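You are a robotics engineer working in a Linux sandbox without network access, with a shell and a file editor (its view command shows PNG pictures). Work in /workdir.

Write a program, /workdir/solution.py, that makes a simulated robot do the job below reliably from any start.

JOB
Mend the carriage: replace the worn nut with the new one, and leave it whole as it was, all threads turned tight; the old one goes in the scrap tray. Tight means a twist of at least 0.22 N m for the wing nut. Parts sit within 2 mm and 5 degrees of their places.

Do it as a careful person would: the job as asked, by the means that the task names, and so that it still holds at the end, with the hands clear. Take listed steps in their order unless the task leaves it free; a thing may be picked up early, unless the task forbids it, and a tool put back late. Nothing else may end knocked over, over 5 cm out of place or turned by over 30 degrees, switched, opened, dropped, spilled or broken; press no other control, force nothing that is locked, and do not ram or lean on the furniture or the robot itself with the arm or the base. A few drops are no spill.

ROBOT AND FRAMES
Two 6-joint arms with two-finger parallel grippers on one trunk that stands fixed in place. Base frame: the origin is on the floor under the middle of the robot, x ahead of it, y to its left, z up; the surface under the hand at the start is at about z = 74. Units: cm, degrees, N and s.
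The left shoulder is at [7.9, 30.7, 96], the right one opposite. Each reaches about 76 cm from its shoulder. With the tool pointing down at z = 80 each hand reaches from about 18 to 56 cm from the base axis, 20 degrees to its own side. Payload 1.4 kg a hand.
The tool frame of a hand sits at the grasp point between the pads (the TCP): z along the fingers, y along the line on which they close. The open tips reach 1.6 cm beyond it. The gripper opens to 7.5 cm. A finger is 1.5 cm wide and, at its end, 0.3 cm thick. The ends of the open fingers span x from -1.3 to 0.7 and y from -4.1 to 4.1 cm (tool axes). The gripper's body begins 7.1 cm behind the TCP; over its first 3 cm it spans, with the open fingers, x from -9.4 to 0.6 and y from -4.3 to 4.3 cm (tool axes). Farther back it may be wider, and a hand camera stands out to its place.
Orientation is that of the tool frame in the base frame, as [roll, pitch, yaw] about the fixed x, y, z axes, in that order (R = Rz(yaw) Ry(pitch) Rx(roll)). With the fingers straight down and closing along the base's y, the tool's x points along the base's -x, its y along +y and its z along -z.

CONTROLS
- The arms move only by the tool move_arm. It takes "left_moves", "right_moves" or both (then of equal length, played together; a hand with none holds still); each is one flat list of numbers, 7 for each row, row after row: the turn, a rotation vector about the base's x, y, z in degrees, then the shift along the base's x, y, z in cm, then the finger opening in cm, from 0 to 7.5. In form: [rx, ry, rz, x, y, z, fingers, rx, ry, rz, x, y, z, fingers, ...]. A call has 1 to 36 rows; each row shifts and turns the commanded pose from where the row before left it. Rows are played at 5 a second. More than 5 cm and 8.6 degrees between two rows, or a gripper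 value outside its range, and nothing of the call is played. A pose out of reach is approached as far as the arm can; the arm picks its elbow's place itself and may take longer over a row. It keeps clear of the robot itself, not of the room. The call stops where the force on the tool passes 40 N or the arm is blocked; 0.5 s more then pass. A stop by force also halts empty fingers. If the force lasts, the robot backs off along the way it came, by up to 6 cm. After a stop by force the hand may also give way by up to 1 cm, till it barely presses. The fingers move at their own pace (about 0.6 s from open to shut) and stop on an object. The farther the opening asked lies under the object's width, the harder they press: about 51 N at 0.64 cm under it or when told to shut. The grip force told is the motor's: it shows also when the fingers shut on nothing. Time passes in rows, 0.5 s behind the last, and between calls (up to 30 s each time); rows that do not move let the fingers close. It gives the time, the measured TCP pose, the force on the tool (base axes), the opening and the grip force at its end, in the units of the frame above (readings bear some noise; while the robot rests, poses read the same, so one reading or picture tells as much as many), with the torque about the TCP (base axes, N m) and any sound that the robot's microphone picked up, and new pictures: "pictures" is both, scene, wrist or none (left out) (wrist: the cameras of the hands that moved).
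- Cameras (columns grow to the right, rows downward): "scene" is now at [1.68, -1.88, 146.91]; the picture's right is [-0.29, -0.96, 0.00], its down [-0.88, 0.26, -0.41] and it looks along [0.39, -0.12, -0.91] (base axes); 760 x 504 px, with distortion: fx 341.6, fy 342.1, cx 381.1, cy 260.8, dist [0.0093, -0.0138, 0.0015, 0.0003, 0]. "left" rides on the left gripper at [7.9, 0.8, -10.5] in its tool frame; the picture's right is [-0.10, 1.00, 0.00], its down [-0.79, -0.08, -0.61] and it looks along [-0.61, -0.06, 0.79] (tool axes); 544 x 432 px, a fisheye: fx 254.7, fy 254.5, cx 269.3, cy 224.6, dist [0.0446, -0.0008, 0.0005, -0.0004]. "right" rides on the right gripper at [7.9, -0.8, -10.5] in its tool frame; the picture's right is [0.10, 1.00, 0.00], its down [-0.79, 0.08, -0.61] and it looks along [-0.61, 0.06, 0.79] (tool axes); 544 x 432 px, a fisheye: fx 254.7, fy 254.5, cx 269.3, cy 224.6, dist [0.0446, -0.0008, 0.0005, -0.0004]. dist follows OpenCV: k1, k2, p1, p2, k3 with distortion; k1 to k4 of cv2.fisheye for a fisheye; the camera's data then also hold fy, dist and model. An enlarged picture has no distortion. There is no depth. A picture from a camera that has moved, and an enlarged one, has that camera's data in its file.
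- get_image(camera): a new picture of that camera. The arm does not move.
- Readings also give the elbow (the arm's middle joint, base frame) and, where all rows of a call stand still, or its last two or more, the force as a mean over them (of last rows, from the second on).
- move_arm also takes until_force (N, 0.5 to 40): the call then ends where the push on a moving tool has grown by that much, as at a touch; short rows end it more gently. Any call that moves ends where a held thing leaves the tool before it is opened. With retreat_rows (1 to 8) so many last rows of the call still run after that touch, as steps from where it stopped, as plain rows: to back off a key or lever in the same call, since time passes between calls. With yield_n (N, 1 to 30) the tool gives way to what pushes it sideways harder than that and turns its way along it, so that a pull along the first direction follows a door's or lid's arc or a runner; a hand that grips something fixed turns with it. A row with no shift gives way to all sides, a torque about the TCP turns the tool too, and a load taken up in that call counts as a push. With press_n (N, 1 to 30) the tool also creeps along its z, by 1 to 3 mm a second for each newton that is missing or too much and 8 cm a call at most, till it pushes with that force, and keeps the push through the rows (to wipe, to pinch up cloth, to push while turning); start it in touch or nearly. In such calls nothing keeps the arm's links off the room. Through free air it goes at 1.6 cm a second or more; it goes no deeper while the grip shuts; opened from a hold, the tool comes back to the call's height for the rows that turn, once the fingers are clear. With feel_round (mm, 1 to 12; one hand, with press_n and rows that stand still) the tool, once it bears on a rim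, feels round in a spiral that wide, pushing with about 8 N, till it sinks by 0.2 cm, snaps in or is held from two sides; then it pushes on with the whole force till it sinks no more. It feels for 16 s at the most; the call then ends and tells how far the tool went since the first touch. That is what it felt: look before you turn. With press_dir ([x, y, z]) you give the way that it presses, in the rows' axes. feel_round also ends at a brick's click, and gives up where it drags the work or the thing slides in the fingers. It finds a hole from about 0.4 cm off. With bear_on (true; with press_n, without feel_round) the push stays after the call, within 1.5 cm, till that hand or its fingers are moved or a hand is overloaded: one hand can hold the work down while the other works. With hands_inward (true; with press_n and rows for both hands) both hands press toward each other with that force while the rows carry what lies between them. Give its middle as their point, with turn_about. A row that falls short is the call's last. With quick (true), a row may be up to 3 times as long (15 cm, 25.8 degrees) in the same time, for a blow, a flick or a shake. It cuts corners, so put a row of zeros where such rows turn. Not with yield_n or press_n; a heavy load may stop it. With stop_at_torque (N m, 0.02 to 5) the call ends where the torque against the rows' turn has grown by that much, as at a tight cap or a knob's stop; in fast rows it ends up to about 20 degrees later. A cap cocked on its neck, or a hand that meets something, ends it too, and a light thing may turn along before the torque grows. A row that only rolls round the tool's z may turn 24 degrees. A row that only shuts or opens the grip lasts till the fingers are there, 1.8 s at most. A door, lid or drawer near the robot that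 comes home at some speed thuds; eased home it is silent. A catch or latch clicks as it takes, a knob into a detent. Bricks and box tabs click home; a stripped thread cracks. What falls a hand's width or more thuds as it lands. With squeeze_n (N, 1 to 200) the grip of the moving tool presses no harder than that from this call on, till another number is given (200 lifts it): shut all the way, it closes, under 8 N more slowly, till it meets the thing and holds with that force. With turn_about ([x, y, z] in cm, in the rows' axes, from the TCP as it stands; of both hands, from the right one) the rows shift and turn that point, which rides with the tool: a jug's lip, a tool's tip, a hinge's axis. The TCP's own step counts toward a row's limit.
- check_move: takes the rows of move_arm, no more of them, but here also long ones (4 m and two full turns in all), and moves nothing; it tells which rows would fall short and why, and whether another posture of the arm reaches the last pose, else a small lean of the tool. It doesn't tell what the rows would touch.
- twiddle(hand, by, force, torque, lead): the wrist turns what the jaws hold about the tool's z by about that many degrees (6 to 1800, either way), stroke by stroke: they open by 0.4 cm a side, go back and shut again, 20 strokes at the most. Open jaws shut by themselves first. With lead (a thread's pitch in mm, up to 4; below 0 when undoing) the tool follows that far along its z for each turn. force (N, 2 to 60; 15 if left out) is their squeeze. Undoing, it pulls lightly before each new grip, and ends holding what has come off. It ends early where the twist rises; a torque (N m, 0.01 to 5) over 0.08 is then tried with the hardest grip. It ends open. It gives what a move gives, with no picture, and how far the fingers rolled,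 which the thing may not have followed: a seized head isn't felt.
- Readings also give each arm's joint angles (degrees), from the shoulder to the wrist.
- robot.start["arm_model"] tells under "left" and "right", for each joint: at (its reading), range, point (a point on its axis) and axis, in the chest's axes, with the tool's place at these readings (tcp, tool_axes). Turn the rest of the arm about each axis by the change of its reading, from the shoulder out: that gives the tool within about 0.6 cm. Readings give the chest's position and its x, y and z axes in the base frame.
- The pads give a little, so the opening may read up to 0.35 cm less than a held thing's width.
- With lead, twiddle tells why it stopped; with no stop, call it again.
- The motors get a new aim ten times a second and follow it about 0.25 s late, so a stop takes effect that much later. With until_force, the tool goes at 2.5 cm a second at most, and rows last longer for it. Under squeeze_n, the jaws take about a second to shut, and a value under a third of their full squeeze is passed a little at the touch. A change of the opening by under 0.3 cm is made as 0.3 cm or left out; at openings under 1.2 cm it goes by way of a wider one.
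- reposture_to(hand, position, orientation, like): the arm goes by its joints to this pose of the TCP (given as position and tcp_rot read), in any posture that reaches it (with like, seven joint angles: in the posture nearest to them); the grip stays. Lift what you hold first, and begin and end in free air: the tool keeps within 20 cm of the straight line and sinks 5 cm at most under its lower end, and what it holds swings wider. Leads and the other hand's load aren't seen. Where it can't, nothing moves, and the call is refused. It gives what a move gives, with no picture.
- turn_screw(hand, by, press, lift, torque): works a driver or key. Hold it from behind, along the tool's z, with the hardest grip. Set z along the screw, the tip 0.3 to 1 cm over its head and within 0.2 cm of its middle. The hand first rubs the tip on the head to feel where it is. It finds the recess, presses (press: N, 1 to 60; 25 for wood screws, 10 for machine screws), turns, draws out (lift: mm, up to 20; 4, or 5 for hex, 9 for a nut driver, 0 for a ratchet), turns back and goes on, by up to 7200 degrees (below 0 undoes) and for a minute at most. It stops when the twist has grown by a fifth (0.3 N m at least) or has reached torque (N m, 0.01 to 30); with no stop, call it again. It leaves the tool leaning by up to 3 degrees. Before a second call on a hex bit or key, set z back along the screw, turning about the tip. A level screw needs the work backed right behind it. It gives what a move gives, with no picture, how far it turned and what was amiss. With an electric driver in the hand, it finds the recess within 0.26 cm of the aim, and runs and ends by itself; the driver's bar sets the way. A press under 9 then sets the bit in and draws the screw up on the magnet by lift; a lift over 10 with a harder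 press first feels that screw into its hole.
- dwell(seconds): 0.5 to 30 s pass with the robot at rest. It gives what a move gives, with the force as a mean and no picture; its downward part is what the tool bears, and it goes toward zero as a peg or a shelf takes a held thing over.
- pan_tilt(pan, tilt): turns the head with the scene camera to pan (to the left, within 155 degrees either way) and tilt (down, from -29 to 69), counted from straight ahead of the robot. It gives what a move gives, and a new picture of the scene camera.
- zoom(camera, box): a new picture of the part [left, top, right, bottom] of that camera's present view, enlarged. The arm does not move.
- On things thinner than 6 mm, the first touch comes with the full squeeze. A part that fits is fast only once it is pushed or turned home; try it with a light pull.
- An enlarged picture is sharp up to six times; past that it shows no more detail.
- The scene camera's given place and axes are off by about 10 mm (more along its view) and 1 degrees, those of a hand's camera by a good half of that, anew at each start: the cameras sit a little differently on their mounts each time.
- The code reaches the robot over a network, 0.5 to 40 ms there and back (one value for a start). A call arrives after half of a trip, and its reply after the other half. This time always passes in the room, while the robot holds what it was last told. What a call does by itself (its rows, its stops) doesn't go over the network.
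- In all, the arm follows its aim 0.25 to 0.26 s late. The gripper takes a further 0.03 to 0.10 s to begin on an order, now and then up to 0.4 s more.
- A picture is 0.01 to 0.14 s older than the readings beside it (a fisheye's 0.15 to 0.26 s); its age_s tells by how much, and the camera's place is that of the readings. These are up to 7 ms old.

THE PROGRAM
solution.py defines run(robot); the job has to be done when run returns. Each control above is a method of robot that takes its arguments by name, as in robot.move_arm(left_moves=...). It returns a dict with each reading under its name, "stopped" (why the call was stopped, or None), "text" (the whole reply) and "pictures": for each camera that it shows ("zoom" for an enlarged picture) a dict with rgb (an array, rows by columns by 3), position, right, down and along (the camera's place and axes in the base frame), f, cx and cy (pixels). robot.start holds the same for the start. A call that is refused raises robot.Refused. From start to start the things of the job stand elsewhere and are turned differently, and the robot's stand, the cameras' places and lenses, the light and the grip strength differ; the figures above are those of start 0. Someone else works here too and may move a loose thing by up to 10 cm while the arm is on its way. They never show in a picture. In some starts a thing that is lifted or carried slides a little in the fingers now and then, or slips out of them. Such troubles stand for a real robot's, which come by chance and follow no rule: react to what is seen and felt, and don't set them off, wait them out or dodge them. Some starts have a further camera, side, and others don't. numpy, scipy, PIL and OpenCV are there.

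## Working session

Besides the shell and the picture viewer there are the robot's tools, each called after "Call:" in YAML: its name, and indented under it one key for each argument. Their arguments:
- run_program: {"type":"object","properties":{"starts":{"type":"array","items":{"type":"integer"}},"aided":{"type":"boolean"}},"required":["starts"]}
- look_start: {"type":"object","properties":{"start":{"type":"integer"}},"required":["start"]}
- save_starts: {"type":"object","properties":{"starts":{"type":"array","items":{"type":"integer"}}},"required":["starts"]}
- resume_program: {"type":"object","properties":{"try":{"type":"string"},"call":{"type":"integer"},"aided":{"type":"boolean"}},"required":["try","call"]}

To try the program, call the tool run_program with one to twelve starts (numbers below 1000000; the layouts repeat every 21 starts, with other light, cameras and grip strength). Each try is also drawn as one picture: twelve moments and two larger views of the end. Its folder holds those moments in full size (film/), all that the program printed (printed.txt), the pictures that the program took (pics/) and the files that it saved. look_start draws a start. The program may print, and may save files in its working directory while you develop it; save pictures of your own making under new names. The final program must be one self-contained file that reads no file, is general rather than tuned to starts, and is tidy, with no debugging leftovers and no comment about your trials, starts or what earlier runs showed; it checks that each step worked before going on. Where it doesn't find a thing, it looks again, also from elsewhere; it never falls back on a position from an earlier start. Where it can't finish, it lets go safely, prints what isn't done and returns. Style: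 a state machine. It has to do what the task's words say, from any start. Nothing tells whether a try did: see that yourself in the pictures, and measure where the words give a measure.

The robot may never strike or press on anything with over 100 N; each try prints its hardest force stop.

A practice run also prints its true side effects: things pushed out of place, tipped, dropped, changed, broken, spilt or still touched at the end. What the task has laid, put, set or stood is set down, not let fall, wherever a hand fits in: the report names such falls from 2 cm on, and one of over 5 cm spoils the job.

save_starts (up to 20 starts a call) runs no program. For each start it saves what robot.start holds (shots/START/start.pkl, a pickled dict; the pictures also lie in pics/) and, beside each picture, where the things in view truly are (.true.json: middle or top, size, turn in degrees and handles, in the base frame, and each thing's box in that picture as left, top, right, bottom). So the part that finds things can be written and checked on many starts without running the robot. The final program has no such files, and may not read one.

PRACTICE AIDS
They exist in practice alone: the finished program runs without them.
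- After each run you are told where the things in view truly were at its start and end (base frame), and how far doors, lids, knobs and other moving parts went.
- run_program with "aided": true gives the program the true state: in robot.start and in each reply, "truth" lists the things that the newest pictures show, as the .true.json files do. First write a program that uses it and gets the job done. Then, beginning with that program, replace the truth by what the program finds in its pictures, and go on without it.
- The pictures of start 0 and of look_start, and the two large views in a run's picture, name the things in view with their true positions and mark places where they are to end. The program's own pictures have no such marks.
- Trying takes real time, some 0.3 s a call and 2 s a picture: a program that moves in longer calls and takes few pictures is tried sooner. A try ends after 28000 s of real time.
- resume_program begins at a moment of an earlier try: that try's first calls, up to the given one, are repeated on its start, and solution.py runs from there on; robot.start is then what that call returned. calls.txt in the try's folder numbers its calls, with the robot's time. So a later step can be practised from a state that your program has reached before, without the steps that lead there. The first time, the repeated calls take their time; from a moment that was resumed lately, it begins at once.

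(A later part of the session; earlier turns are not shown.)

Call:
run_program:
  starts: [1,2,13,15,3,5,7,11,17,18,19,12]
  aided: true

```text
start 1: the program ran to its end; ended at 1289 s after 944 calls; force stops 0; side effects: none; picture: runs/025_start1/film.png
truly, at the start (base frame, cm): new nut middle [50.1, 30.9, 76.0], turned -16.0 degrees; keeper plate middle [48.5, -8.0, 78.4], turned -90.0 degrees; wing nut middle [48.5, -1.6, 79.9], turned -90.0 degrees; wing nut middle [48.5, -14.4, 79.9], turned -90.0 degrees; worn nut middle [48.5, -8.0, 79.2], turned -90.0 degrees; scrap tray top [51.0, -44.0, 74.4], turned -93.0 degrees; scrap tray middle [51.0, -44.0, 75.4], turned -93.0 degrees; leaflet middle [72.0, -8.3, 87.3], turned -110.0 degrees
truly, at the end (base frame, cm): new nut middle [48.5, -8.1, 79.2], turned -92.0 degrees; keeper plate middle [48.6, -8.0, 78.4], turned -90.0 degrees; wing nut middle [48.5, -1.6, 79.9], turned -86.0 degrees; wing nut middle [48.5, -14.4, 79.9], turned -103.0 degrees; worn nut middle [51.3, -44.2, 76.4], turned -134.0 degrees; scrap tray top [51.0, -44.0, 74.4], turned -93.0 degrees; scrap tray middle [51.0, -44.0, 75.4], turned -93.0 degrees
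g [-0.28  0.22 -0.16] F [-6.0, -3.0, -1.8] [([48.5, -8.0, 82.4], -90.0, 0)]
  [519] INSERT keeper plate [ 0.21  0.09 -0.12  0.02  0.02 -0.02] lag [-0.2   0.09  0.4 ] F [-1.0, -1.3, 1.2] [([48.6, -8.0, 78.4], -90.0, 0)]
STATE put_on_wing_nuts call 523 t 712.6 cpu 27
  [540] INSERT wing nut [-0.29  0.46  0.35 -0.22  0.21  3.07] lag [-0.11  0.23  0.06] F [-3.9, -2.5, -0.8] [([48.8, -14.6, 83.0], -76.0, 1)]
  [543] INSERT wing nut [ 0.11  0.56 -0.28 -0.16 -0.05  2.05] lag [0.04 0.32 0.29] F [4.0, 1.0, -1.0] [([48.6, -14.4, 81.8], -77.0, 1)]
  [549] INSERT wing nut [ 0.19 -0.39  0.22  0.01 -0.08  1.62] lag [-0.1   0.24  0.09] F [-1.0, -0.2, -0.6] [([48.5, -14.4, 81.5], -76.0, 1)]
  [559] INSERT wing nut [-0.06  0.68  0.22 -0.03 -0.04  0.75] lag [-0.07  0.21  1.09] F [-0.2, -0.3, 5.0] [([48.5, -14.4, 80.6], -76.0, 0)]
STATE put_on_wing_nuts call 562 t 751.9 cpu 28
    twists -68 3.74 6
    twists -68 3.74 9
    twists -68 3.7 3
    twists -68 3.74 6
    twists -68 3.7 8
    twists -68 3.7 4
    twists -68 3.72 4
    twists -68 3.72 2
    twists -68 3.74 7
    twists -68 3.7 7
    twists -68 3.69 7
    twists -68 3.7 8 2 2 3 6 5 9 -2 5 3 -1
    twists -15 3.7 -4 9 2 6 7 5 8 9 9 10 10 0 4 5 7 9 15 16 24 27 40
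  [706] INSERT wing nut [0.07 0.09 0.1  0.16 0.38 2.85] lag [-0.08  0.35 -0.28] F [1.6, 0.7, 0.2] [([48.4, -1.2, 82.7], -53.0, 1)]
  [709] INSERT wing nut [ 0.29 -0.22  0.14  0.    0.    1.92] lag [-0.05  0.34 -0.24] F [1.7, 1.4, 0.2] [([48.5, -1.6, 81.8], -54.0, 0)]
  [711] INSERT wing nut [ 0.25 -0.22  0.23  0.01 -0.    1.92] lag [-0.05  0.34 -0.24] F [1.7, 1.4, 0.2] [([48.5, -1.6, 81.8], -54.0, 0)]
  [723] INSERT wing nut [ 0.48 -0.51  0.77  0.04  0.01  0.74] lag [-0.04  0.39  1.21] F [0.3, 0.2, 3.6] [([48.5, -1.6, 80.6], -54.0, 0)]
STATE put_on_wing_nuts call 726 t 983.1 cpu 34
    twists -15 3.72 4
    twists -15 1.6 6
    twists -15 3.74 8
    twists -15 1.6 1
    twists -15 3.74 5
    twists -15 1.6 5
    twists -15 3.74 0
    twists -15 1.6 5
    twists -15 3.74 5
    twists -15 1.6 8
    twists -15 3.72 6
    twists -15 1.6 8
    twists -15 3.7 0
    twists -15 1.6 12
    twists -15 3.7 7
    twists -15 1.6 0
    twists -15 3.74 8
    twists -15 1.6 1
    twists -15 3.7 -3
    twists -15 1.58 9
    twists -15 3.7 2
    twists -15 1.58 8
    twists -15 3.7 5
    twists -15 1.58 0 10 1 12 10 6 9 7 7 9 11 3 9 4
    twists 2 3.7 3 7 3 11 7 9 16 6 17 20 27 27 37 45
STATE check_scrap_tray call 938 t 1281.3 cpu 42
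STATE clear_hands call 943 t 1286.4 cpu 43

start 2: the program ran to its end; ended at 1246 s after 947 calls; force stops 0; side effects: none; picture: runs/025_start2/film.png
truly, at the start (base frame, cm): new nut middle [63.4, 18.3, 76.0], turned -161.0 degrees; keeper plate middle [48.5, -3.0, 78.4], turned -90.0 degrees; wing nut middle [48.5, 3.4, 79.9], turned -90.0 degrees; wing nut middle [48.5, -9.4, 79.9], turned -90.0 degrees; worn nut middle [48.5, -3.0, 79.2], turned -90.0 degrees; scrap tray top [51.0, -39.0, 74.4], turned -93.0 degrees; scrap tray middle [51.0, -39.0, 75.4], turned -93.0 degrees
truly, at the end (base frame, cm): new nut middle [48.5, -3.1, 79.2], turned 90.0 degrees; keeper plate middle [48.6, -3.0, 78.4], turned -90.0 degrees; wing nut middle [48.5, 3.4, 79.9], turned -131.0 degrees; wing nut middle [48.5, -9.4, 79.9], turned -103.0 degrees; worn nut middle [51.6, -39.4, 76.4], turned -132.0 degrees; scrap tray top [51.0, -39.0, 74.4], turned -93.0 degrees; scrap tray middle [51.0, -39.0, 75.4], turned -93.0 degrees
.21  0.21 -0.44] F [-5.9, -4.1, -1.7] [([48.6, -2.6, 83.6], -90.0, 1)]
  [618] INSERT keeper plate [ 0.4   0.26  0.19 -0.06  0.03  3.8 ] lag [-0.27  0.27 -0.47] F [0.1, 0.1, -1.0] [([48.4, -3.0, 82.1], -90.0, 0)]
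  [620] INSERT keeper plate [ 0.43  0.24  0.19 -0.06  0.03  3.8 ] lag [-0.27  0.27 -0.47] F [0.1, 0.1, -1.0] [([48.4, -3.0, 82.1], -90.0, 0)]
  [639] INSERT keeper plate [ 0.44 -0.39 -0.09  0.05  0.01  0.05] lag [-0.15  0.31  0.54] F [1.4, 0.5, 3.1] [([48.6, -3.0, 78.4], -90.0, 0)]
STATE put_on_wing_nuts call 643 t 799.1 cpu 34
  [660] INSERT wing nut [-0.34  0.45  0.8  -0.22 -0.27  2.91] lag [-0.13  0.49  0.05] F [-3.1, -1.7, 0.0] [([48.7, -9.1, 82.8], -76.0, 0)]
  [663] INSERT wing nut [ 0.13  0.   -0.21 -0.07  0.06  1.98] lag [-0.09  0.44  0.16] F [0.2, 0.0, 0.1] [([48.6, -9.5, 81.8], -77.0, 1)]
  [666] INSERT wing nut [ 0.16 -0.07 -0.29 -0.01  0.07  1.64] lag [-0.04  0.42  0.17] F [1.6, 1.4, 1.3] [([48.5, -9.5, 81.5], -77.0, 1)]
  [675] INSERT wing nut [-0.13  0.49 -0.35 -0.04 -0.04  0.72] lag [0.01 0.54 0.9 ] F [-0.1, 0.1, 4.2] [([48.5, -9.4, 80.6], -77.0, 0)]
STATE put_on_wing_nuts call 678 t 831.6 cpu 35
    twists -60 3.74 5
    twists -60 3.74 2
    twists -60 3.7 11
    twists -60 3.7 4
    twists -60 3.74 5
    twists -60 3.7 10
    twists -60 3.7 2
    twists -60 3.7 5
    twists -60 3.7 8
    twists -60 3.74 6
    twists -60 3.69 4
    twists -60 3.69 5 11 5 7 4 8 7 5 7 7
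    twists -14 3.69 2 2 5 0 8 8 3 7 2 6 6 10 6 5 11 9 9 16 12 33 47
  [818] INSERT wing nut [ 0.44  0.37 -0.57 -0.3  -0.02  3.31] lag [0.07 0.08 0.76] F [-1.5, 0.8, -0.5] [([48.7, 3.4, 83.2], -106.0, 0)]
  [821] INSERT wing nut [ 0.07  0.3   0.12 -0.1  -0.01  1.83] lag [0.14 0.17 0.75] F [0.6, -0.5, 0.6] [([48.5, 3.4, 81.7], -105.0, 0)]
  [824] INSERT wing nut [ 0.08 -0.14  0.67  0.    0.01  1.74] lag [0.1  0.14 0.86] F [-1.0, 0.3, 0.1] [([48.4, 3.4, 81.6], -105.0, 0)]
  [834] INSERT wing nut [ 0.07  0.41  0.35 -0.1   0.    0.7 ] lag [0.43 0.   1.54] F [1.4, -0.8, 3.9] [([48.5, 3.4, 80.6], -106.0, 0)]
STATE put_on_wing_nuts call 837 t 1060.8 cpu 41
    twists -120 3.72 1
    twists -120 3.7 6
    twists -120 3.7 9
    twists -120 3.7 4
    twists -120 3.7 4
    twists -120 3.7 3
    twists -120 3.7 -3
    twists -120 3.7 4
    twists -120 3.7 9
    twists -120 3.72 1
    twists -120 3.69 7
    twists -120 3.7 5 7 8 7
    twists -43 3.69 -3 5 8 8 4 4 7 10 6 3 4 6 12 18 32 18 47
STATE check_scrap_tray call 940 t 1236.3 cpu 46
STATE clear_hands call 946 t 1244.0 cpu 46

start 13: the program ran to its end; ended at 1037 s after 707 calls; force stops 0; side effects: none; picture: runs/025_start13/film.png
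truly, at the start (base frame, cm): new nut middle [58.5, 35.0, 76.0], turned -6.0 degrees; keeper plate middle [48.5, 2.0, 78.4], turned -90.0 degrees; wing nut middle [48.5, 8.4, 79.9], turned -90.0 degrees; wing nut middle [48.5, -4.4, 79.9], turned -90.0 degrees; worn nut middle [48.5, 2.0, 79.2], turned -90.0 degrees; scrap tray top [51.0, -34.0, 74.4], turned -93.0 degrees
truly, at the end (base frame, cm): new nut middle [48.5, 2.0, 79.2], turned -91.0 degrees; keeper plate middle [48.4, 2.0, 78.4], turned -90.0 degrees; wing nut middle [48.5, 8.4, 79.9], turned -131.0 degrees; wing nut middle [48.5, -4.4, 79.9], turned -109.0 degrees; worn nut middle [51.5, -34.2, 76.4], turned -134.0 degrees; scrap tray top [51.0, -34.0, 74.4], turned -93.0 degrees; scrap tray middle [51.0, -34.0, 75.4], turned -93.0 degrees
4, 0.0, -1.1] [([48.4, 1.9, 82.0], -90.0, 0)]
  [364] INSERT keeper plate [-0.17 -0.02 -0.16 -0.    0.1   3.8 ] lag [-0.55  0.1   0.37] F [8.5, -4.8, -1.5] [([48.5, 2.1, 81.9], -90.0, 0)]
  [370] INSERT keeper plate [-0.33 -0.6   0.25  0.23  0.03  3.24] lag [-0.25  0.07  1.11] F [3.4, -2.1, 1.7] [([48.7, 2.0, 81.6], -90.0, 1)]
  [391] INSERT keeper plate [-0.21 -1.62 -0.05 -0.05  0.01  0.07] lag [0.26 0.01 1.9 ] F [1.9, -0.7, 3.4] [([48.4, 2.0, 78.5], -90.0, 2)]
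STATE put_on_wing_nuts call 395 t 576.6 cpu 21
  [415] INSERT wing nut [-0.81  0.54  1.   -0.21  0.13  3.13] lag [0.07 0.08 0.41] F [-2.2, -1.3, -1.2] [([48.7, -4.5, 83.0], -80.0, 1)]
  [418] INSERT wing nut [-0.11  0.07 -0.07 -0.14 -0.12  2.02] lag [0.14 0.18 0.6 ] F [4.7, 2.7, 0.3] [([48.5, -4.3, 81.8], -81.0, 0)]
  [421] INSERT wing nut [ 0.23 -0.13 -0.45  0.06 -0.05  1.47] lag [0.07 0.17 0.41] F [-4.9, -2.5, -0.3] [([48.4, -4.5, 81.4], -81.0, 1)]
  [429] INSERT wing nut [-0.3  -0.04 -0.17 -0.04 -0.    0.7 ] lag [0.28 0.16 1.26] F [-0.2, 1.2, 2.8] [([48.5, -4.4, 80.6], -81.0, 0)]
STATE put_on_wing_nuts call 432 t 615.0 cpu 22
    twists -60 3.72 6
    twists -60 3.72 8
    twists -60 3.72 -3
    twists -60 3.72 5
    twists -60 3.72 8
    twists -60 3.72 4
    twists -60 3.72 5
    twists -60 3.72 2
    twists -60 3.72 8
    twists -60 3.72 1
    twists -60 3.7 1
    twists -60 3.7 7 7 8 8 11 5 5
    twists -24 3.72 -1 5 6 10 7 3 7 5 5 6 6 5 7 8 7 6 12 13 18 18 20 27 31 47
  [569] INSERT wing nut [ 0.15  0.49 -0.52 -0.11 -0.08  2.63] lag [-0.26  0.16  1.16] F [-1.7, 1.4, 0.1] [([48.6, 8.5, 82.6], -103.0, 0)]
  [572] INSERT wing nut [-0.03 -0.1   0.25 -0.1  -0.01  1.9 ] lag [-0.18  0.14  1.22] F [0.2, 0.4, 1.0] [([48.5, 8.4, 81.8], -102.0, 0)]
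  [576] INSERT wing nut [ 0.05 -0.24  0.27  0.    0.08  1.61] lag [-0.27  0.19  1.01] F [4.3, -2.4, 0.1] [([48.4, 8.3, 81.5], -102.0, 1)]
  [586] INSERT wing nut [ 0.05  0.47 -0.14 -0.08 -0.01  0.67] lag [-0.04  0.1   1.76] F [1.7, -0.5, 3.3] [([48.5, 8.4, 80.6], -103.0, 0)]
STATE put_on_wing_nuts call 589 t 842.8 cpu 28
    twists -120 3.72 10
    twists -120 3.72 8
    twists -120 3.72 2
    twists -120 3.72 7
    twists -120 3.72 5
    twists -120 3.72 7
    twists -120 3.72 4
    twists -120 3.72 4
    twists -120 3.72 3
    twists -120 3.74 8
    twists -120 3.7 6
    twists -120 3.72 9 7 11 5
    twists -48 3.72 -4 3 7 4 8 10 6 10 8 6 11 11 19 25 16 30 30 36 40
STATE check_scrap_tray call 700 t 1027.5 cpu 33
STATE clear_hands call 706 t 1034.5 cpu 33

start 15: the program ran to its end; ended at 1337 s after 1017 calls; force stops 0; side effects: none; picture: runs/025_start15/film.png
truly, at the start (base frame, cm): new nut middle [39.9, 21.7, 76.0], turned 148.0 degrees; keeper plate middle [53.5, 7.0, 78.4], turned -90.0 degrees; wing nut middle [53.5, 13.4, 79.9], turned -90.0 degrees; wing nut middle [53.5, 0.6, 79.9], turned -90.0 degrees; worn nut middle [53.5, 7.0, 79.2], turned -90.0 degrees; scrap tray top [56.0, -29.0, 74.4], turned -93.0 degrees; scrap tray middle [56.0, -29.0, 75.4], turned -93.0 degrees
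truly, at the end (base frame, cm): new nut middle [53.5, 7.0, 79.2], turned 89.0 degrees; keeper plate middle [53.4, 7.0, 78.4], turned -90.0 degrees; wing nut middle [53.5, 13.4, 79.9], turned -123.0 degrees; wing nut middle [53.5, 0.6, 79.9], turned -82.0 degrees; worn nut middle [57.0, -29.2, 76.4], turned -128.0 degrees; scrap tray top [56.0, -29.0, 74.4], turned -93.0 degrees; scrap tray middle [56.0, -29.0, 75.4], turned -93.0 degrees
he wing nut is not where it was
  at call 584 t 758.0
STATE put_on_wing_nuts call 587 t 760.9 cpu 32
  [611] INSERT wing nut [ 0.3  -1.1   1.16  0.47  0.45  3.43] lag [-0.2   0.03  0.17] F [4.7, 3.9, -0.1] [([53.4, 1.2, 83.0], -50.0, 1)]
  [614] INSERT wing nut [ 0.07  0.38 -0.09 -0.01  0.08  1.64] lag [-0.21  0.07  0.09] F [5.8, 4.3, -0.9] [([53.4, 0.6, 81.4], -51.0, 3)]
  [617] INSERT wing nut [ 0.27  0.34  0.18 -0.03 -0.01  1.63] lag [-0.17  0.12  0.22] F [-1.0, -0.1, 0.0] [([53.5, 0.6, 81.6], -51.0, 2)]
  [625] INSERT wing nut [ 0.25 -1.69 -0.23  0.03  0.    0.69] lag [-0.24  0.15  0.65] F [-1.9, -0.5, 0.9] [([53.5, 0.6, 80.6], -51.0, 0)]
STATE put_on_wing_nuts call 628 t 805.8 cpu 34
    twists -15 3.72 10
    twists -15 1.59 9
    twists -15 3.74 7
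    twists -15 1.61 9
    twists -15 3.74 12
    twists -15 1.59 8
    twists -15 3.74 6
    twists -15 1.59 7
    twists -15 3.74 9
    twists -15 1.59 9
    twists -15 3.74 9
    twists -15 1.61 11
    twists -15 3.72 10
    twists -15 1.59 7
    twists -15 3.74 9
    twists -15 1.59 6
    twists -15 3.74 7
    twists -15 1.59 5
    twists -15 3.72 6
    twists -15 1.59 10
    twists -15 3.72 10
    twists -15 1.59 4
    twists -15 3.72 6
    twists -15 1.59 -6 8 5 9 9 9 6 6 8 7 5 2 5 3
    twists 1 3.72 3 9 9 7 6 3 15 17 11 17 19 23 28 35 42
  [844] INSERT wing nut [ 0.88  1.21 -0.67 -0.59 -0.15  3.05] lag [0.47 0.23 0.32] F [-3.1, 1.0, -0.5] [([53.9, 13.4, 83.0], -102.0, 1)]
  [847] INSERT wing nut [-0.   -0.11 -0.03  0.    0.1   1.69] lag [0.45 0.18 0.19] F [0.0, 0.4, 0.9] [([53.3, 13.3, 81.7], -102.0, 1)]
  [854] INSERT wing nut [ 0.21 -0.18 -0.29  0.12  0.18  1.5 ] lag [ 0.29  0.15 -0.01] F [7.3, -3.3, -0.1] [([53.2, 13.2, 81.3], -102.0, 1)]
  [862] INSERT wing nut [ 0.21  0.29 -0.24 -0.03  0.15  1.  ] lag [ 0.23 -0.09  1.34] F [-1.9, 0.6, 3.0] [([53.3, 13.2, 81.0], -102.0, 0)]
  [870] INSERT wing nut [ 0.49  0.49 -0.25 -0.17 -0.06  0.62] lag [ 0.51 -0.53  1.52] F [-1.8, -1.3, 3.8] [([53.5, 13.4, 80.6], -102.0, 0)]
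STATE put_on_wing_nuts call 873 t 1122.4 cpu 43
    twists -112 3.74 7
    twists -112 3.72 4
    twists -112 3.72 5
    twists -112 3.72 6
    twists -112 3.72 -3
    twists -112 3.72 7
    twists -112 3.72 1
    twists -112 3.72 8
    twists -112 3.74 8 10 8 5 7 12 7 0 1 5 9 2 4
    twists -112 3.72 3
    twists -112 3.69 3
    twists -112 3.69 9 10 5
    twists -37 3.69 4 5 7 8 9 11 8 25 20 40
STATE check_scrap_tray call 1010 t 1327.8 cpu 50
STATE clear_hands call 1016 t 1334.8 cpu 51

start 3: the program ran to its end; ended at 1078 s after 736 calls; force stops 0; side effects: none; picture: runs/025_start3/film.png
truly, at the start (base frame, cm): new nut middle [52.7, 20.8, 76.0], turned -151.0 degrees; keeper plate middle [48.5, -3.0, 78.4], turned -90.0 degrees; wing nut middle [48.5, 3.4, 79.9], turned -90.0 degrees; wing nut middle [48.5, -9.4, 79.9], turned -90.0 degrees; worn nut middle [48.5, -3.0, 79.2], turned -90.0 degrees; scrap tray top [51.0, -39.0, 74.4], turned -93.0 degrees; scrap tray middle [51.0, -39.0, 75.4], turned -93.0 degrees
truly, at the end (base frame, cm): new nut middle [48.5, -3.1, 79.2], turned -90.0 degrees; keeper plate middle [48.6, -3.0, 78.4], turned -90.0 degrees; wing nut middle [48.5, 3.4, 79.9], turned -169.0 degrees; wing nut middle [48.5, -9.4, 79.9], turned -105.0 degrees; worn nut middle [51.4, -39.3, 76.4], turned -122.0 degrees; scrap tray top [51.0, -39.0, 74.4], turned -93.0 degrees; scrap tray middle [51.0, -39.0, 75.4], turned -93.0 degrees
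.1] [([48.5, -2.5, 83.4], -90.0, 0)]
  [399] INSERT keeper plate [-0.07  0.59  0.2  -0.11 -0.09  3.4 ] lag [-0.53 -0.25 -0.83] F [-1.1, -1.4, -2.3] [([48.4, -3.1, 81.8], -90.0, 0)]
  [403] INSERT keeper plate [ 0.1   0.07 -0.18  0.01 -0.01  3.48] lag [-0.42 -0.14 -0.76] F [1.5, 0.4, -0.9] [([48.5, -3.0, 81.9], -90.0, 0)]
  [423] INSERT keeper plate [ 0.08 -0.09 -0.07  0.05 -0.01 -0.01] lag [-0.49 -0.29  0.44] F [0.6, 0.4, 2.7] [([48.6, -3.0, 78.4], -90.0, 0)]
STATE put_on_wing_nuts call 427 t 622.9 cpu 25
  [445] INSERT wing nut [-0.33  0.84  0.51 -0.32  0.36  3.2 ] lag [-0.15 -0.3   0.11] F [0.8, 0.1, 0.5] [([48.9, -9.7, 83.1], -75.0, 1)]
  [448] INSERT wing nut [-0.11  0.14 -0.08 -0.09 -0.06  1.97] lag [-0.13 -0.17  0.24] F [-1.7, -0.5, 0.1] [([48.5, -9.4, 81.9], -75.0, 0)]
  [451] INSERT wing nut [ 0.05 -0.21 -0.04 -0.01 -0.05  1.54] lag [-0.12 -0.12  0.15] F [0.0, -1.0, 0.0] [([48.5, -9.4, 81.4], -75.0, 0)]
  [459] INSERT wing nut [-0.08  0.36 -0.27 -0.03 -0.04  0.73] lag [-0.04 -0.1   0.91] F [4.7, 1.9, 3.2] [([48.5, -9.4, 80.6], -75.0, 0)]
STATE put_on_wing_nuts call 462 t 655.7 cpu 26
    twists -68 3.75 8
    twists -68 3.72 5
    twists -68 3.75 5
    twists -68 3.75 3
    twists -68 3.72 6
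    twists -68 3.75 10
    twists -68 3.75 -1
    twists -68 3.75 7
    twists -68 3.75 3
    twists -68 3.72 7
    twists -68 3.72 10
    twists -68 3.72 8 4 8 9 6 11 4 9 9 9 8 8 9 4 6
    twists -19 3.72 -6 5 5 6 5 8 11 7 11 10 7 4 13 3 8 8 12 19 19 26 31 42
  [606] INSERT wing nut [ 0.43 -0.02 -0.7  -0.07  0.05  2.96] lag [ 0.1  -0.31  1.23] F [-1.1, 1.1, 1.1] [([48.5, 3.3, 82.9], -142.0, 0)]
  [609] INSERT wing nut [ 0.37 -0.02  0.1   0.01 -0.01  1.55] lag [ 0.13 -0.27  0.98] F [0.6, -0.6, -0.8] [([48.5, 3.4, 81.5], -142.0, 0)]
  [611] INSERT wing nut [ 0.24 -0.03  0.28  0.01 -0.01  1.56] lag [ 0.13 -0.27  0.98] F [0.6, -0.6, -0.8] [([48.5, 3.4, 81.5], -142.0, 0)]
  [620] INSERT wing nut [ 0.14  0.24  0.13 -0.01 -0.02  0.73] lag [ 0.12 -0.31  1.87] F [-1.5, 1.9, 3.7] [([48.5, 3.4, 80.6], -142.0, 0)]
STATE put_on_wing_nuts call 623 t 881.9 cpu 32
    twists -120 3.72 9
    twists -120 3.72 1
    twists -120 3.75 7
    twists -120 3.72 3
    twists -120 3.75 8
    twists -120 3.72 4
    twists -120 3.75 6
    twists -120 3.75 9
    twists -120 3.72 4
    twists -120 3.72 4
    twists -120 3.72 6
    twists -120 3.69 5
    twists -82 3.72 4 7 9 10 9 14 19 15 30 26 30 38
STATE check_scrap_tray call 729 t 1068.5 cpu 36
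STATE clear_hands call 735 t 1076.0 cpu 37

start 5: the program ran to its end; ended at 1045 s after 721 calls; force stops 0; side effects: none; picture: runs/025_start5/film.png
truly, at the start (base frame, cm): new nut middle [51.8, 33.1, 76.0], turned -32.0 degrees; keeper plate middle [48.5, 2.0, 78.4], turned -90.0 degrees; wing nut middle [48.5, 8.4, 79.9], turned -90.0 degrees; wing nut middle [48.5, -4.4, 79.9], turned -90.0 degrees; worn nut middle [48.5, 2.0, 79.2], turned -90.0 degrees; scrap tray top [51.0, -34.0, 74.4], turned -93.0 degrees; leaflet middle [73.9, 14.0, 87.3], turned -73.0 degrees; scrap tray middle [51.0, -34.0, 75.4], turned -93.0 degrees
truly, at the end (base frame, cm): new nut middle [48.5, 2.0, 79.2], turned -91.0 degrees; keeper plate middle [48.5, 2.0, 78.4], turned -90.0 degrees; wing nut middle [48.5, 8.4, 79.9], turned -132.0 degrees; wing nut middle [48.5, -4.4, 79.9], turned -102.0 degrees; worn nut middle [51.6, -34.2, 76.4], turned -132.0 degrees; scrap tray top [51.0, -34.0, 74.4], turned -93.0 degrees; scrap tray middle [51.0, -34.0, 75.4], turned -93.0 degrees
-0.7, -0.3] [([48.1, 2.2, 81.6], -90.0, 1)]
  [366] INSERT keeper plate [ 0.23 -0.01  0.07  0.04  0.11  3.83] lag [-0.36  0.17 -0.42] F [-0.6, 0.8, -1.4] [([48.5, 2.1, 82.2], -90.0, 1)]
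  [383] INSERT keeper plate [-0.34 -0.41 -0.1   0.05 -0.04  0.01] lag [-0.36  0.21  0.67] F [-0.6, -0.3, 2.1] [([48.5, 2.0, 78.4], -90.0, 0)]
STATE put_on_wing_nuts call 387 t 567.8 cpu 22
put_on_wing_nuts: the wing nut is not where it was
  at call 393 t 578.5
STATE put_on_wing_nuts call 396 t 581.5 cpu 22
  [414] INSERT wing nut [ 0.37 -0.73  0.69  0.3  -0.08  3.29] lag [-0.05  0.16  0.55] F [-0.2, 0.2, -0.5] [([48.8, -4.4, 83.2], -75.0, 0)]
  [417] INSERT wing nut [ 0.21  0.34 -0.27  0.06 -0.04  1.91] lag [-0.    0.13  0.61] F [-0.5, -0.7, -0.2] [([48.6, -4.5, 81.8], -76.0, 1)]
  [421] INSERT wing nut [ 0.09  0.34 -0.1  -0.05  0.08  1.46] lag [-0.03  0.04  0.19] F [-0.9, -0.3, -0.5] [([48.4, -4.3, 81.4], -76.0, 1)]
  [430] INSERT wing nut [ 0.16 -0.27 -0.01  0.03  0.03  0.68] lag [-0.    0.11  0.74] F [-2.9, -1.9, 0.8] [([48.5, -4.4, 80.6], -76.0, 0)]
STATE put_on_wing_nuts call 433 t 613.0 cpu 24
    twists -60 3.71 7
    twists -60 3.71 4
    twists -60 3.73 11
    twists -60 3.73 5
    twists -60 3.73 5
    twists -60 3.71 11
    twists -60 3.73 3
    twists -60 3.72 7
    twists -60 3.71 8
    twists -60 3.71 4
    twists -60 3.71 3
    twists -60 3.71 7 11 5 7 7 9 9 4 8 8 10 6
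    twists -14 3.71 1 4 5 9 7 8 6 6 9 11 9 8 7 8 9 9 14 15 12 27 36 39
  [586] INSERT wing nut [ 0.64  1.12 -0.67 -0.34 -0.18  2.98] lag [-0.11  0.03  0.33] F [-2.3, 1.8, -0.5] [([48.8, 8.5, 82.9], -105.0, 1)]
  [589] INSERT wing nut [-0.25 -0.09  0.27 -0.04  0.13  1.9 ] lag [-0.15 -0.07  0.34] F [-1.7, 1.9, -0.8] [([48.4, 8.3, 81.7], -105.0, 1)]
  [593] INSERT wing nut [-0.33 -0.37  0.27  0.06  0.07  1.39] lag [-0.2  -0.07  0.03] F [-1.8, 1.1, -1.4] [([48.4, 8.3, 81.3], -105.0, 1)]
  [602] INSERT wing nut [ 0.05  0.2  -0.12 -0.04 -0.01  0.71] lag [0.07 0.06 0.91] F [1.9, -1.5, 3.8] [([48.5, 8.4, 80.6], -105.0, 0)]
STATE put_on_wing_nuts call 605 t 855.1 cpu 29
    twists -120 3.73 5
    twists -120 3.73 5
    twists -120 3.72 9
    twists -120 3.73 8
    twists -120 3.73 5
    twists -120 3.74 10
    twists -120 3.74 7
    twists -120 3.74 7
    twists -120 3.74 9
    twists -120 3.72 2
    twists -120 3.71 6
    twists -120 3.71 9 8 9 5 7 8
    twists -46 3.71 5 0 5 11 7 8 7 6 0 8 5 9 15 9 22 29 31 52
STATE check_scrap_tray call 714 t 1035.4 cpu 33
STATE clear_hands call 720 t 1042.6 cpu 34

start 7: the program ran to its end; ended at 1262 s after 984 calls; force stops 0; side effects: none; picture: runs/025_start7/film.png
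truly, at the start (base frame, cm): new nut middle [51.3, 31.3, 76.0], turned 41.0 degrees; keeper plate middle [48.5, 12.0, 78.4], turned -90.0 degrees; wing nut middle [48.5, 18.4, 79.9], turned -90.0 degrees; wing nut middle [48.5, 5.6, 79.9], turned -90.0 degrees; worn nut middle [48.5, 12.0, 79.2], turned -90.0 degrees; scrap tray top [51.0, -24.0, 74.4], turned -93.0 degrees; scrap tray middle [51.0, -24.0, 75.4], turned -93.0 degrees
truly, at the end (base frame, cm): new nut middle [48.5, 12.0, 79.2], turned 88.0 degrees; keeper plate middle [48.5, 12.0, 78.4], turned -90.0 degrees; wing nut middle [48.5, 18.4, 79.9], turned -131.0 degrees; wing nut middle [48.5, 5.6, 79.9], turned -149.0 degrees; worn nut middle [52.1, -24.1, 76.4], turned -131.0 degrees; scrap tray top [51.0, -24.0, 74.4], turned -93.0 degrees; scrap tray middle [51.0, -24.0, 75.4], turned -93.0 degrees
[48.4, 11.7, 83.5], -90.0, 0)]
  [634] INSERT keeper plate [-0.29 -0.1  -0.1  -0.04  0.05  3.99] lag [-0.41  0.02 -0.27] F [0.2, 0.6, -1.1] [([48.4, 12.1, 82.3], -90.0, 0)]
  [636] INSERT keeper plate [-0.33 -0.1  -0.09 -0.04  0.05  4.  ] lag [-0.41  0.02 -0.27] F [0.2, 0.6, -1.1] [([48.4, 12.1, 82.3], -90.0, 0)]
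  [655] INSERT keeper plate [-0.21 -0.07  0.14  0.01  0.01  0.02] lag [-0.2  -0.1   0.46] F [0.3, -0.5, 4.0] [([48.5, 12.1, 78.4], -90.0, 0)]
STATE put_on_wing_nuts call 659 t 797.1 cpu 36
  [682] INSERT wing nut [ 0.43  0.12 -0.94 -0.07  0.64  2.92] lag [-0.39 -0.1  -0.49] F [4.1, -3.3, -0.9] [([48.2, 5.1, 82.8], -122.0, 1)]
  [685] INSERT wing nut [-0.08  0.29  0.02 -0.08 -0.12  2.28] lag [-0.29 -0.05 -0.09] F [-2.6, 0.9, -0.4] [([48.6, 5.7, 82.2], -121.0, 1)]
  [689] INSERT wing nut [-0.21  0.01  0.59  0.   -0.08  1.55] lag [-0.25 -0.03  0.12] F [-0.3, -1.2, 0.7] [([48.5, 5.7, 81.5], -121.0, 1)]
  [699] INSERT wing nut [-0.16  0.72 -0.11 -0.07  0.01  0.69] lag [-0.11 -0.23  0.94] F [-0.7, 0.1, 4.2] [([48.5, 5.6, 80.6], -122.0, 0)]
STATE put_on_wing_nuts call 702 t 838.3 cpu 37
    twists -120 3.72 8
    twists -120 3.73 9
    twists -120 3.74 7
    twists -120 3.74 6
    twists -120 3.74 3
    twists -120 3.74 6
    twists -120 3.72 5
    twists -120 3.74 1
    twists -120 3.74 7
    twists -120 3.71 4
    twists -120 3.71 1
    twists -120 3.71 5 2 6 6 3 7 7 11 8 6 7 5 5 5 3 7 9
    twists -61 3.71 -1 4 5 4 8 9 3 9 14 6 7 4 5 3 9 19 26 16 26 31 38
  [844] INSERT wing nut [-0.24  0.89 -0.42 -0.05 -0.1   2.95] lag [-0.39 -0.22 -0.01] F [-4.4, 1.2, -0.1] [([48.5, 18.5, 82.9], -106.0, 0)]
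  [847] INSERT wing nut [ 0.27  0.11  0.21  0.01 -0.05  1.92] lag [-0.39 -0.15  0.05] F [1.5, -1.2, 0.7] [([48.4, 18.5, 81.8], -106.0, 1)]
  [849] INSERT wing nut [ 0.24  0.12  0.22  0.   -0.05  1.92] lag [-0.39 -0.15  0.05] F [1.5, -1.2, 0.7] [([48.4, 18.5, 81.8], -106.0, 1)]
  [859] INSERT wing nut [-0.13  0.36  0.71 -0.06  0.    0.73] lag [-0.09 -0.35  0.71] F [1.3, -0.3, 3.9] [([48.5, 18.4, 80.6], -106.0, 0)]
STATE put_on_wing_nuts call 862 t 1062.7 cpu 43
    twists -105 3.73 10
    twists -105 3.73 5
    twists -105 3.73 4
    twists -105 3.7 1
    twists -105 3.73 9
    twists -105 3.74 5
    twists -105 3.74 6
    twists -105 3.73 7
    twists -105 3.74 6
    twists -105 3.74 6
    twists -105 3.71 5
    twists -105 3.71 5
    twists -43 3.71 6 14 18 18 15 26 36 46
STATE check_scrap_tray call 977 t 1251.8 cpu 50
STATE clear_hands call 983 t 1258.6 cpu 51

start 11: the program ran to its end; ended at 1305 s after 1260 calls; force stops 0; side effects: carriage nut is still touched; picture: runs/025_start11/film.png
truly, at the start (base frame, cm): new nut middle [34.2, 20.6, 76.0], turned 153.0 degrees; keeper plate middle [53.5, 17.0, 78.4], turned -90.0 degrees; wing nut middle [53.5, 23.4, 79.9], turned -90.0 degrees; wing nut middle [53.5, 10.6, 79.9], turned -90.0 degrees; worn nut middle [53.5, 17.0, 79.2], turned -90.0 degrees; scrap tray top [56.0, -19.0, 74.4], turned -93.0 degrees; scrap tray middle [56.0, -19.0, 75.4], turned -93.0 degrees
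truly, at the end (base frame, cm): new nut middle [53.4, 17.2, 80.7], turned 90.0 degrees; keeper plate middle [34.6, 7.0, 74.4], turned -90.0 degrees; wing nut middle [42.4, 27.8, 75.1], turned -90.0 degrees; wing nut middle [42.1, 10.1, 75.1], turned -120.0 degrees; worn nut middle [56.4, -19.2, 76.4], turned -136.0 degrees; scrap tray top [56.0, -19.0, 74.4], turned -93.0 degrees; leaflet middle [84.5, 9.1, 87.3], turned -103.0 degrees; scrap tray middle [56.0, -19.0, 75.4], turned -93.0 degrees
7.0, 80.4], 90.0, 6)]
  [1193] INSERT new nut [ 4.17  3.88 -0.16  0.08  0.09  2.17] lag [-0.26 -0.36  0.02] F [-2.0, 0.7, -2.5] [([53.8, 17.0, 81.2], 90.0, 6)]
  [1200] INSERT new nut [ 5.41  5.02  0.16 -0.17  0.27  1.31] lag [-0.38 -0.3  -0.72] F [0.1, -0.1, -2.3] [([53.6, 17.1, 80.4], 90.0, 7)]
  [1210] INSERT new nut [ 5.01  4.25  0.25 -0.11  0.14  0.36] lag [-0.22 -0.45  0.69] F [1.2, -1.3, 0.8] [([53.6, 17.0, 79.4], 90.0, 6)]
  [1215] INSERT new nut [ 4.48  3.5  -0.26 -0.09  0.14  0.35] lag [-0.01 -0.57  1.53] F [5.3, -1.3, 3.0] [([53.6, 17.0, 79.4], 90.0, 6)]
  [1220] INSERT new nut [ 3.73  2.68 -0.21 -0.07  0.12  0.29] lag [ 0.16 -0.46  2.33] F [0.3, 0.8, 6.7] [([53.6, 17.0, 79.4], 90.0, 5)]
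  [1229] INSERT new nut [ 3.88  3.48 -0.22 -0.49  0.23  1.4 ] lag [-0.36 -0.25 -0.52] F [8.1, -2.5, -3.6] [([53.2, 17.1, 80.5], 90.0, 5)]
  [1232] INSERT new nut [ 5.23  4.31  0.11 -0.09  0.31  1.99] lag [-0.34 -0.26 -0.1 ] F [-1.6, 0.0, -3.1] [([53.6, 17.1, 81.0], 90.0, 7)]
  [1236] INSERT new nut [ 4.84  5.24 -0.13 -0.21  0.13  1.1 ] lag [-0.2  -0.31 -0.18] F [-1.1, -0.4, -2.0] [([53.5, 17.0, 80.2], 90.0, 7)]
  [1244] INSERT new nut [ 4.99  4.71  0.02 -0.12  0.14  0.38] lag [-0.09 -0.39  0.92] F [4.9, -1.6, 1.1] [([53.6, 17.0, 79.4], 90.0, 7)]
  [1248] INSERT new nut [ 4.67  4.16  0.04 -0.1   0.15  0.36] lag [ 0.11 -0.36  1.47] F [6.1, -2.0, 2.8] [([53.6, 17.0, 79.4], 90.0, 6)]
  [1253] INSERT new nut [ 4.48  3.23  0.04 -0.09  0.15  0.32] lag [ 0.23 -0.48  2.27] F [4.4, -2.4, 4.3] [([53.6, 17.0, 79.4], 90.0, 5)]
seat_new_nut: the new nut does not go in
  at call 1260 t 1304.6
File "solution.py", line 1566, in run
    state = getattr(job, state)()
  File "solution.py", line 1498, in seat_new_nut
    self.put_on_seat(self.bench.new)
    ~~~~~~~~~~~~~~~~^^^^^^^^^^^^^^^^
  File "solution.py", line 1493, in put_on_seat
    self.insert(plan.arm, plan.goal)
    ~~~~~~~~~~~^^^^^^^^^^^^^^^^^^^^^
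  File "solution.py", line 1247, in insert
    raise Setback(f'the {thing.name} does not go in')
<run_path>.Setback: the new nut does not go in

During handling of the above exception, another exception occurred:

Traceback (most recent call last):
  File "solution.py", line 1652, in run
    try: _run(r)
         ~~~~^^^
  File "solution.py", line 1570, in run
    dsetback(job, setbacks)  # DEV
    ~~~~~~~~^^^^^^^^^^^^^^^
  File "solution.py", line 1623, in dsetback
    if n>=MAXSET[0]: raise SystemError('stop')
                     ^^^^^^^^^^^^^^^^^^^^^^^^^
SystemError: stop

start 17: the program ran to its end; ended at 360 s after 250 calls; force stops 0; side effects: none; picture: runs/025_start17/film.png
truly, at the start (base frame, cm): new nut middle [53.1, 32.8, 76.0], turned 135.0 degrees; keeper plate middle [53.5, 12.0, 78.4], turned -90.0 degrees; wing nut middle [53.5, 18.4, 79.9], turned -90.0 degrees; wing nut middle [53.5, 5.6, 79.9], turned -90.0 degrees; worn nut middle [53.5, 12.0, 79.2], turned -90.0 degrees; scrap tray top [56.0, -24.0, 74.4], turned -93.0 degrees; scrap tray middle [56.0, -24.0, 75.4], turned -93.0 degrees
truly, at the end (base frame, cm): new nut middle [53.1, 32.8, 76.0], turned 135.0 degrees; keeper plate middle [53.5, 12.0, 78.4], turned -90.0 degrees; wing nut middle [53.5, 18.4, 79.9], turned -90.0 degrees; wing nut middle [53.5, 5.6, 80.6], turned -68.0 degrees; worn nut middle [53.5, 12.0, 79.2], turned -90.0 degrees; scrap tray top [56.0, -24.0, 74.4], turned -93.0 degrees; leaflet middle [74.1, 12.5, 87.3], turned -78.0 degrees; scrap tray middle [56.0, -24.0, 75.4], turned -93.0 degrees
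STATE survey call 0 t 0.0 cpu 1
STATE take_off_wing_nuts call 38 t 28.5 cpu 10
   # 203 stopped in row 6 (left hand): the held thing left the tool; the commanded pose is now the measured one
take_off_wing_nuts: the left arm was stopped: stopped in row 6 (left hand): the held thing left the tool; the commanded pose is now the measured one
  at call 203 t 298.9
STATE take_off_wing_nuts call 207 t 302.6 cpu 18
   # 218 stopped in row 12 (left hand): the held thing left the tool; the commanded pose is now the measured one
take_off_wing_nuts: the left arm was stopped: stopped in row 12 (left hand): the held thing left the tool; the commanded pose is now the measured one
  at call 218 t 317.7
STATE take_off_wing_nuts call 221 t 320.7 cpu 19
   # 234 stopped in row 13 (left hand): the held thing left the tool; the commanded pose is now the measured one
take_off_wing_nuts: the left arm was stopped: stopped in row 13 (left hand): the held thing left the tool; the commanded pose is now the measured one
  at call 234 t 339.0
STATE take_off_wing_nuts call 237 t 342.1 cpu 20
   # 250 stopped in row 12 (left hand): the held thing left the tool; the commanded pose is now the measured one
take_off_wing_nuts: the left arm was stopped: stopped in row 12 (left hand): the held thing left the tool; the commanded pose is now the measured one
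  at call 250 t 359.9
^^^^^^^^^^^^^^^^^^^^^^^^^^^^^^^^^^^^^^^^^^^^^^^^^^^^^^
  File "solution.py", line 633, in follow
    self.send(rows[i:i + 36], **options)
    ~~~~~~~~~^^^^^^^^^^^^^^^^^^^^^^^^^^^
  File "solution.py", line 614, in send
    raise Setback(f"the {self.side} arm was stopped: {reply['stopped'] or 'out of reach'}")
<run_path>.Setback: the left arm was stopped: stopped in row 12 (left hand): the held thing left the tool; the commanded pose is now the measured one

During handling of the above exception, another exception occurred:

Traceback (most recent call last):
  File "solution.py", line 1652, in run
    try: _run(r)
         ~~~~^^^
  File "solution.py", line 1570, in run
    dsetback(job, setbacks)  # DEV
    ~~~~~~~~^^^^^^^^^^^^^^^
  File "solution.py", line 1623, in dsetback
    if n>=MAXSET[0]: raise SystemError('stop')
                     ^^^^^^^^^^^^^^^^^^^^^^^^^
SystemError: stop

start 18: the program ran to its end; ended at 2080 s after 1799 calls; force stops 0; side effects: none; picture: runs/025_start18/film.png
truly, at the start (base frame, cm): new nut middle [60.4, 13.3, 76.0], turned 80.0 degrees; keeper plate middle [48.5, 12.0, 78.4], turned -90.0 degrees; wing nut middle [48.5, 18.4, 79.9], turned -90.0 degrees; wing nut middle [48.5, 5.6, 79.9], turned -90.0 degrees; worn nut middle [48.5, 12.0, 79.2], turned -90.0 degrees; scrap tray top [51.0, -24.0, 74.4], turned -93.0 degrees; scrap tray middle [51.0, -24.0, 75.4], turned -93.0 degrees
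truly, at the end (base frame, cm): new nut middle [48.5, 12.0, 79.2], turned 89.0 degrees; keeper plate middle [48.5, 12.0, 78.4], turned -90.0 degrees; wing nut middle [48.5, 18.4, 79.9], turned -135.0 degrees; wing nut middle [48.5, 5.6, 79.9], turned -146.0 degrees; worn nut middle [51.9, -24.2, 76.4], turned -138.0 degrees; scrap tray top [51.0, -24.0, 74.4], turned -93.0 degrees; scrap tray middle [51.0, -24.0, 75.4], turned -93.0 degrees
-0.1, 4.1] [([48.6, 12.0, 78.4], -90.0, 0)]
STATE put_on_wing_nuts call 1263 t 1304.1 cpu 58
  [1281] INSERT wing nut [ 0.26 -0.07 -1.58  0.05  0.52  2.64] lag [-0.95  0.27 -0.47] F [5.4, -3.1, -0.5] [([48.1, 5.2, 82.6], -122.0, 1)]
  [1284] INSERT wing nut [ 0.31  0.13 -0.92 -0.04 -0.03  2.26] lag [-0.9   0.31 -0.1 ] F [-1.4, 0.4, 0.0] [([48.5, 5.6, 82.2], -121.0, 1)]
  [1291] INSERT wing nut [-0.51 -0.17  0.86  0.19 -0.11  1.42] lag [-1.03  0.45 -0.53] F [-0.9, 0.0, -0.6] [([48.4, 5.8, 81.4], -120.0, 1)]
  [1303] INSERT wing nut [-0.11  1.11  0.24 -0.09  0.03  0.67] lag [-0.71  0.2   0.91] F [-1.9, 1.4, 3.2] [([48.5, 5.6, 80.6], -120.0, 0)]
STATE put_on_wing_nuts call 1306 t 1346.6 cpu 60
    twists -120 3.71 7
    twists -120 3.74 7
    twists -120 3.74 2
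    twists -120 3.74 0
    twists -120 3.74 7
    twists -120 3.74 8
    twists -120 3.71 3
    twists -120 3.71 3
    twists -120 3.71 7
    twists -120 3.71 1
    twists -120 3.68 3
    twists -120 3.68 10
    twists -120 3.68 8
    twists -120 3.68 14 6 14 7 10 11 6 1 6 -7 6 8
    twists -61 3.68 2 6 6 4 7 9 -3 8 6 3 4 14 13 1 5 16 15 12 25 26 32 41
  [1491] INSERT wing nut [ 0.1   1.08 -0.59 -0.4  -0.16  3.06] lag [-1.05  0.39 -0.16] F [-3.4, 1.5, -0.3] [([48.8, 18.4, 83.0], -106.0, 1)]
  [1494] INSERT wing nut [-0.23  0.06  0.26  0.06  0.06  2.  ] lag [-1.15  0.41  0.01] F [-1.4, 0.5, -0.9] [([48.3, 18.4, 81.9], -105.0, 0)]
  [1497] INSERT wing nut [-0.17 -0.05  0.22 -0.06  0.06  1.67] lag [-1.09  0.38  0.06] F [-0.1, -0.9, 0.2] [([48.5, 18.3, 81.6], -105.0, 0)]
  [1506] INSERT wing nut [ 0.    0.41  0.26 -0.09 -0.01  0.72] lag [-0.67  0.37  0.74] F [0.5, -0.2, 3.2] [([48.5, 18.4, 80.6], -105.0, 0)]
STATE put_on_wing_nuts call 1509 t 1640.2 cpu 68
    twists -105 3.74 7
    twists -105 3.71 6
    twists -105 3.71 4
    twists -105 3.71 2
    twists -105 3.71 5
    twists -105 3.71 8
    twists -105 3.71 4
    twists -105 3.71 4
    twists -105 3.71 9
    twists -105 3.71 8
    twists -105 3.71 7
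    twists -105 3.71 7
    twists -105 3.71 7
    twists -105 3.71 5
    twists -105 3.71 5
    twists -105 3.71 8
    twists -105 3.71 5
    twists -105 3.71 4
    twists -105 3.71 0
    twists -105 3.71 1
    twists -105 3.71 5
    twists -105 3.68 1
    twists -105 3.68 5
    twists -105 3.68 5
    twists -105 3.68 7
    twists -105 3.68 10
    twists -48 3.68 3 6 7 10 9 11 1 6 5 10 7 5 7 6 11 21 19 25 29 19 43
STATE check_scrap_tray call 1792 t 2070.2 cpu 84
STATE clear_hands call 1798 t 2077.0 cpu 84

start 19: the program ran to its end; ended at 1129 s after 818 calls; force stops 0; side effects: none; picture: runs/025_start19/film.png
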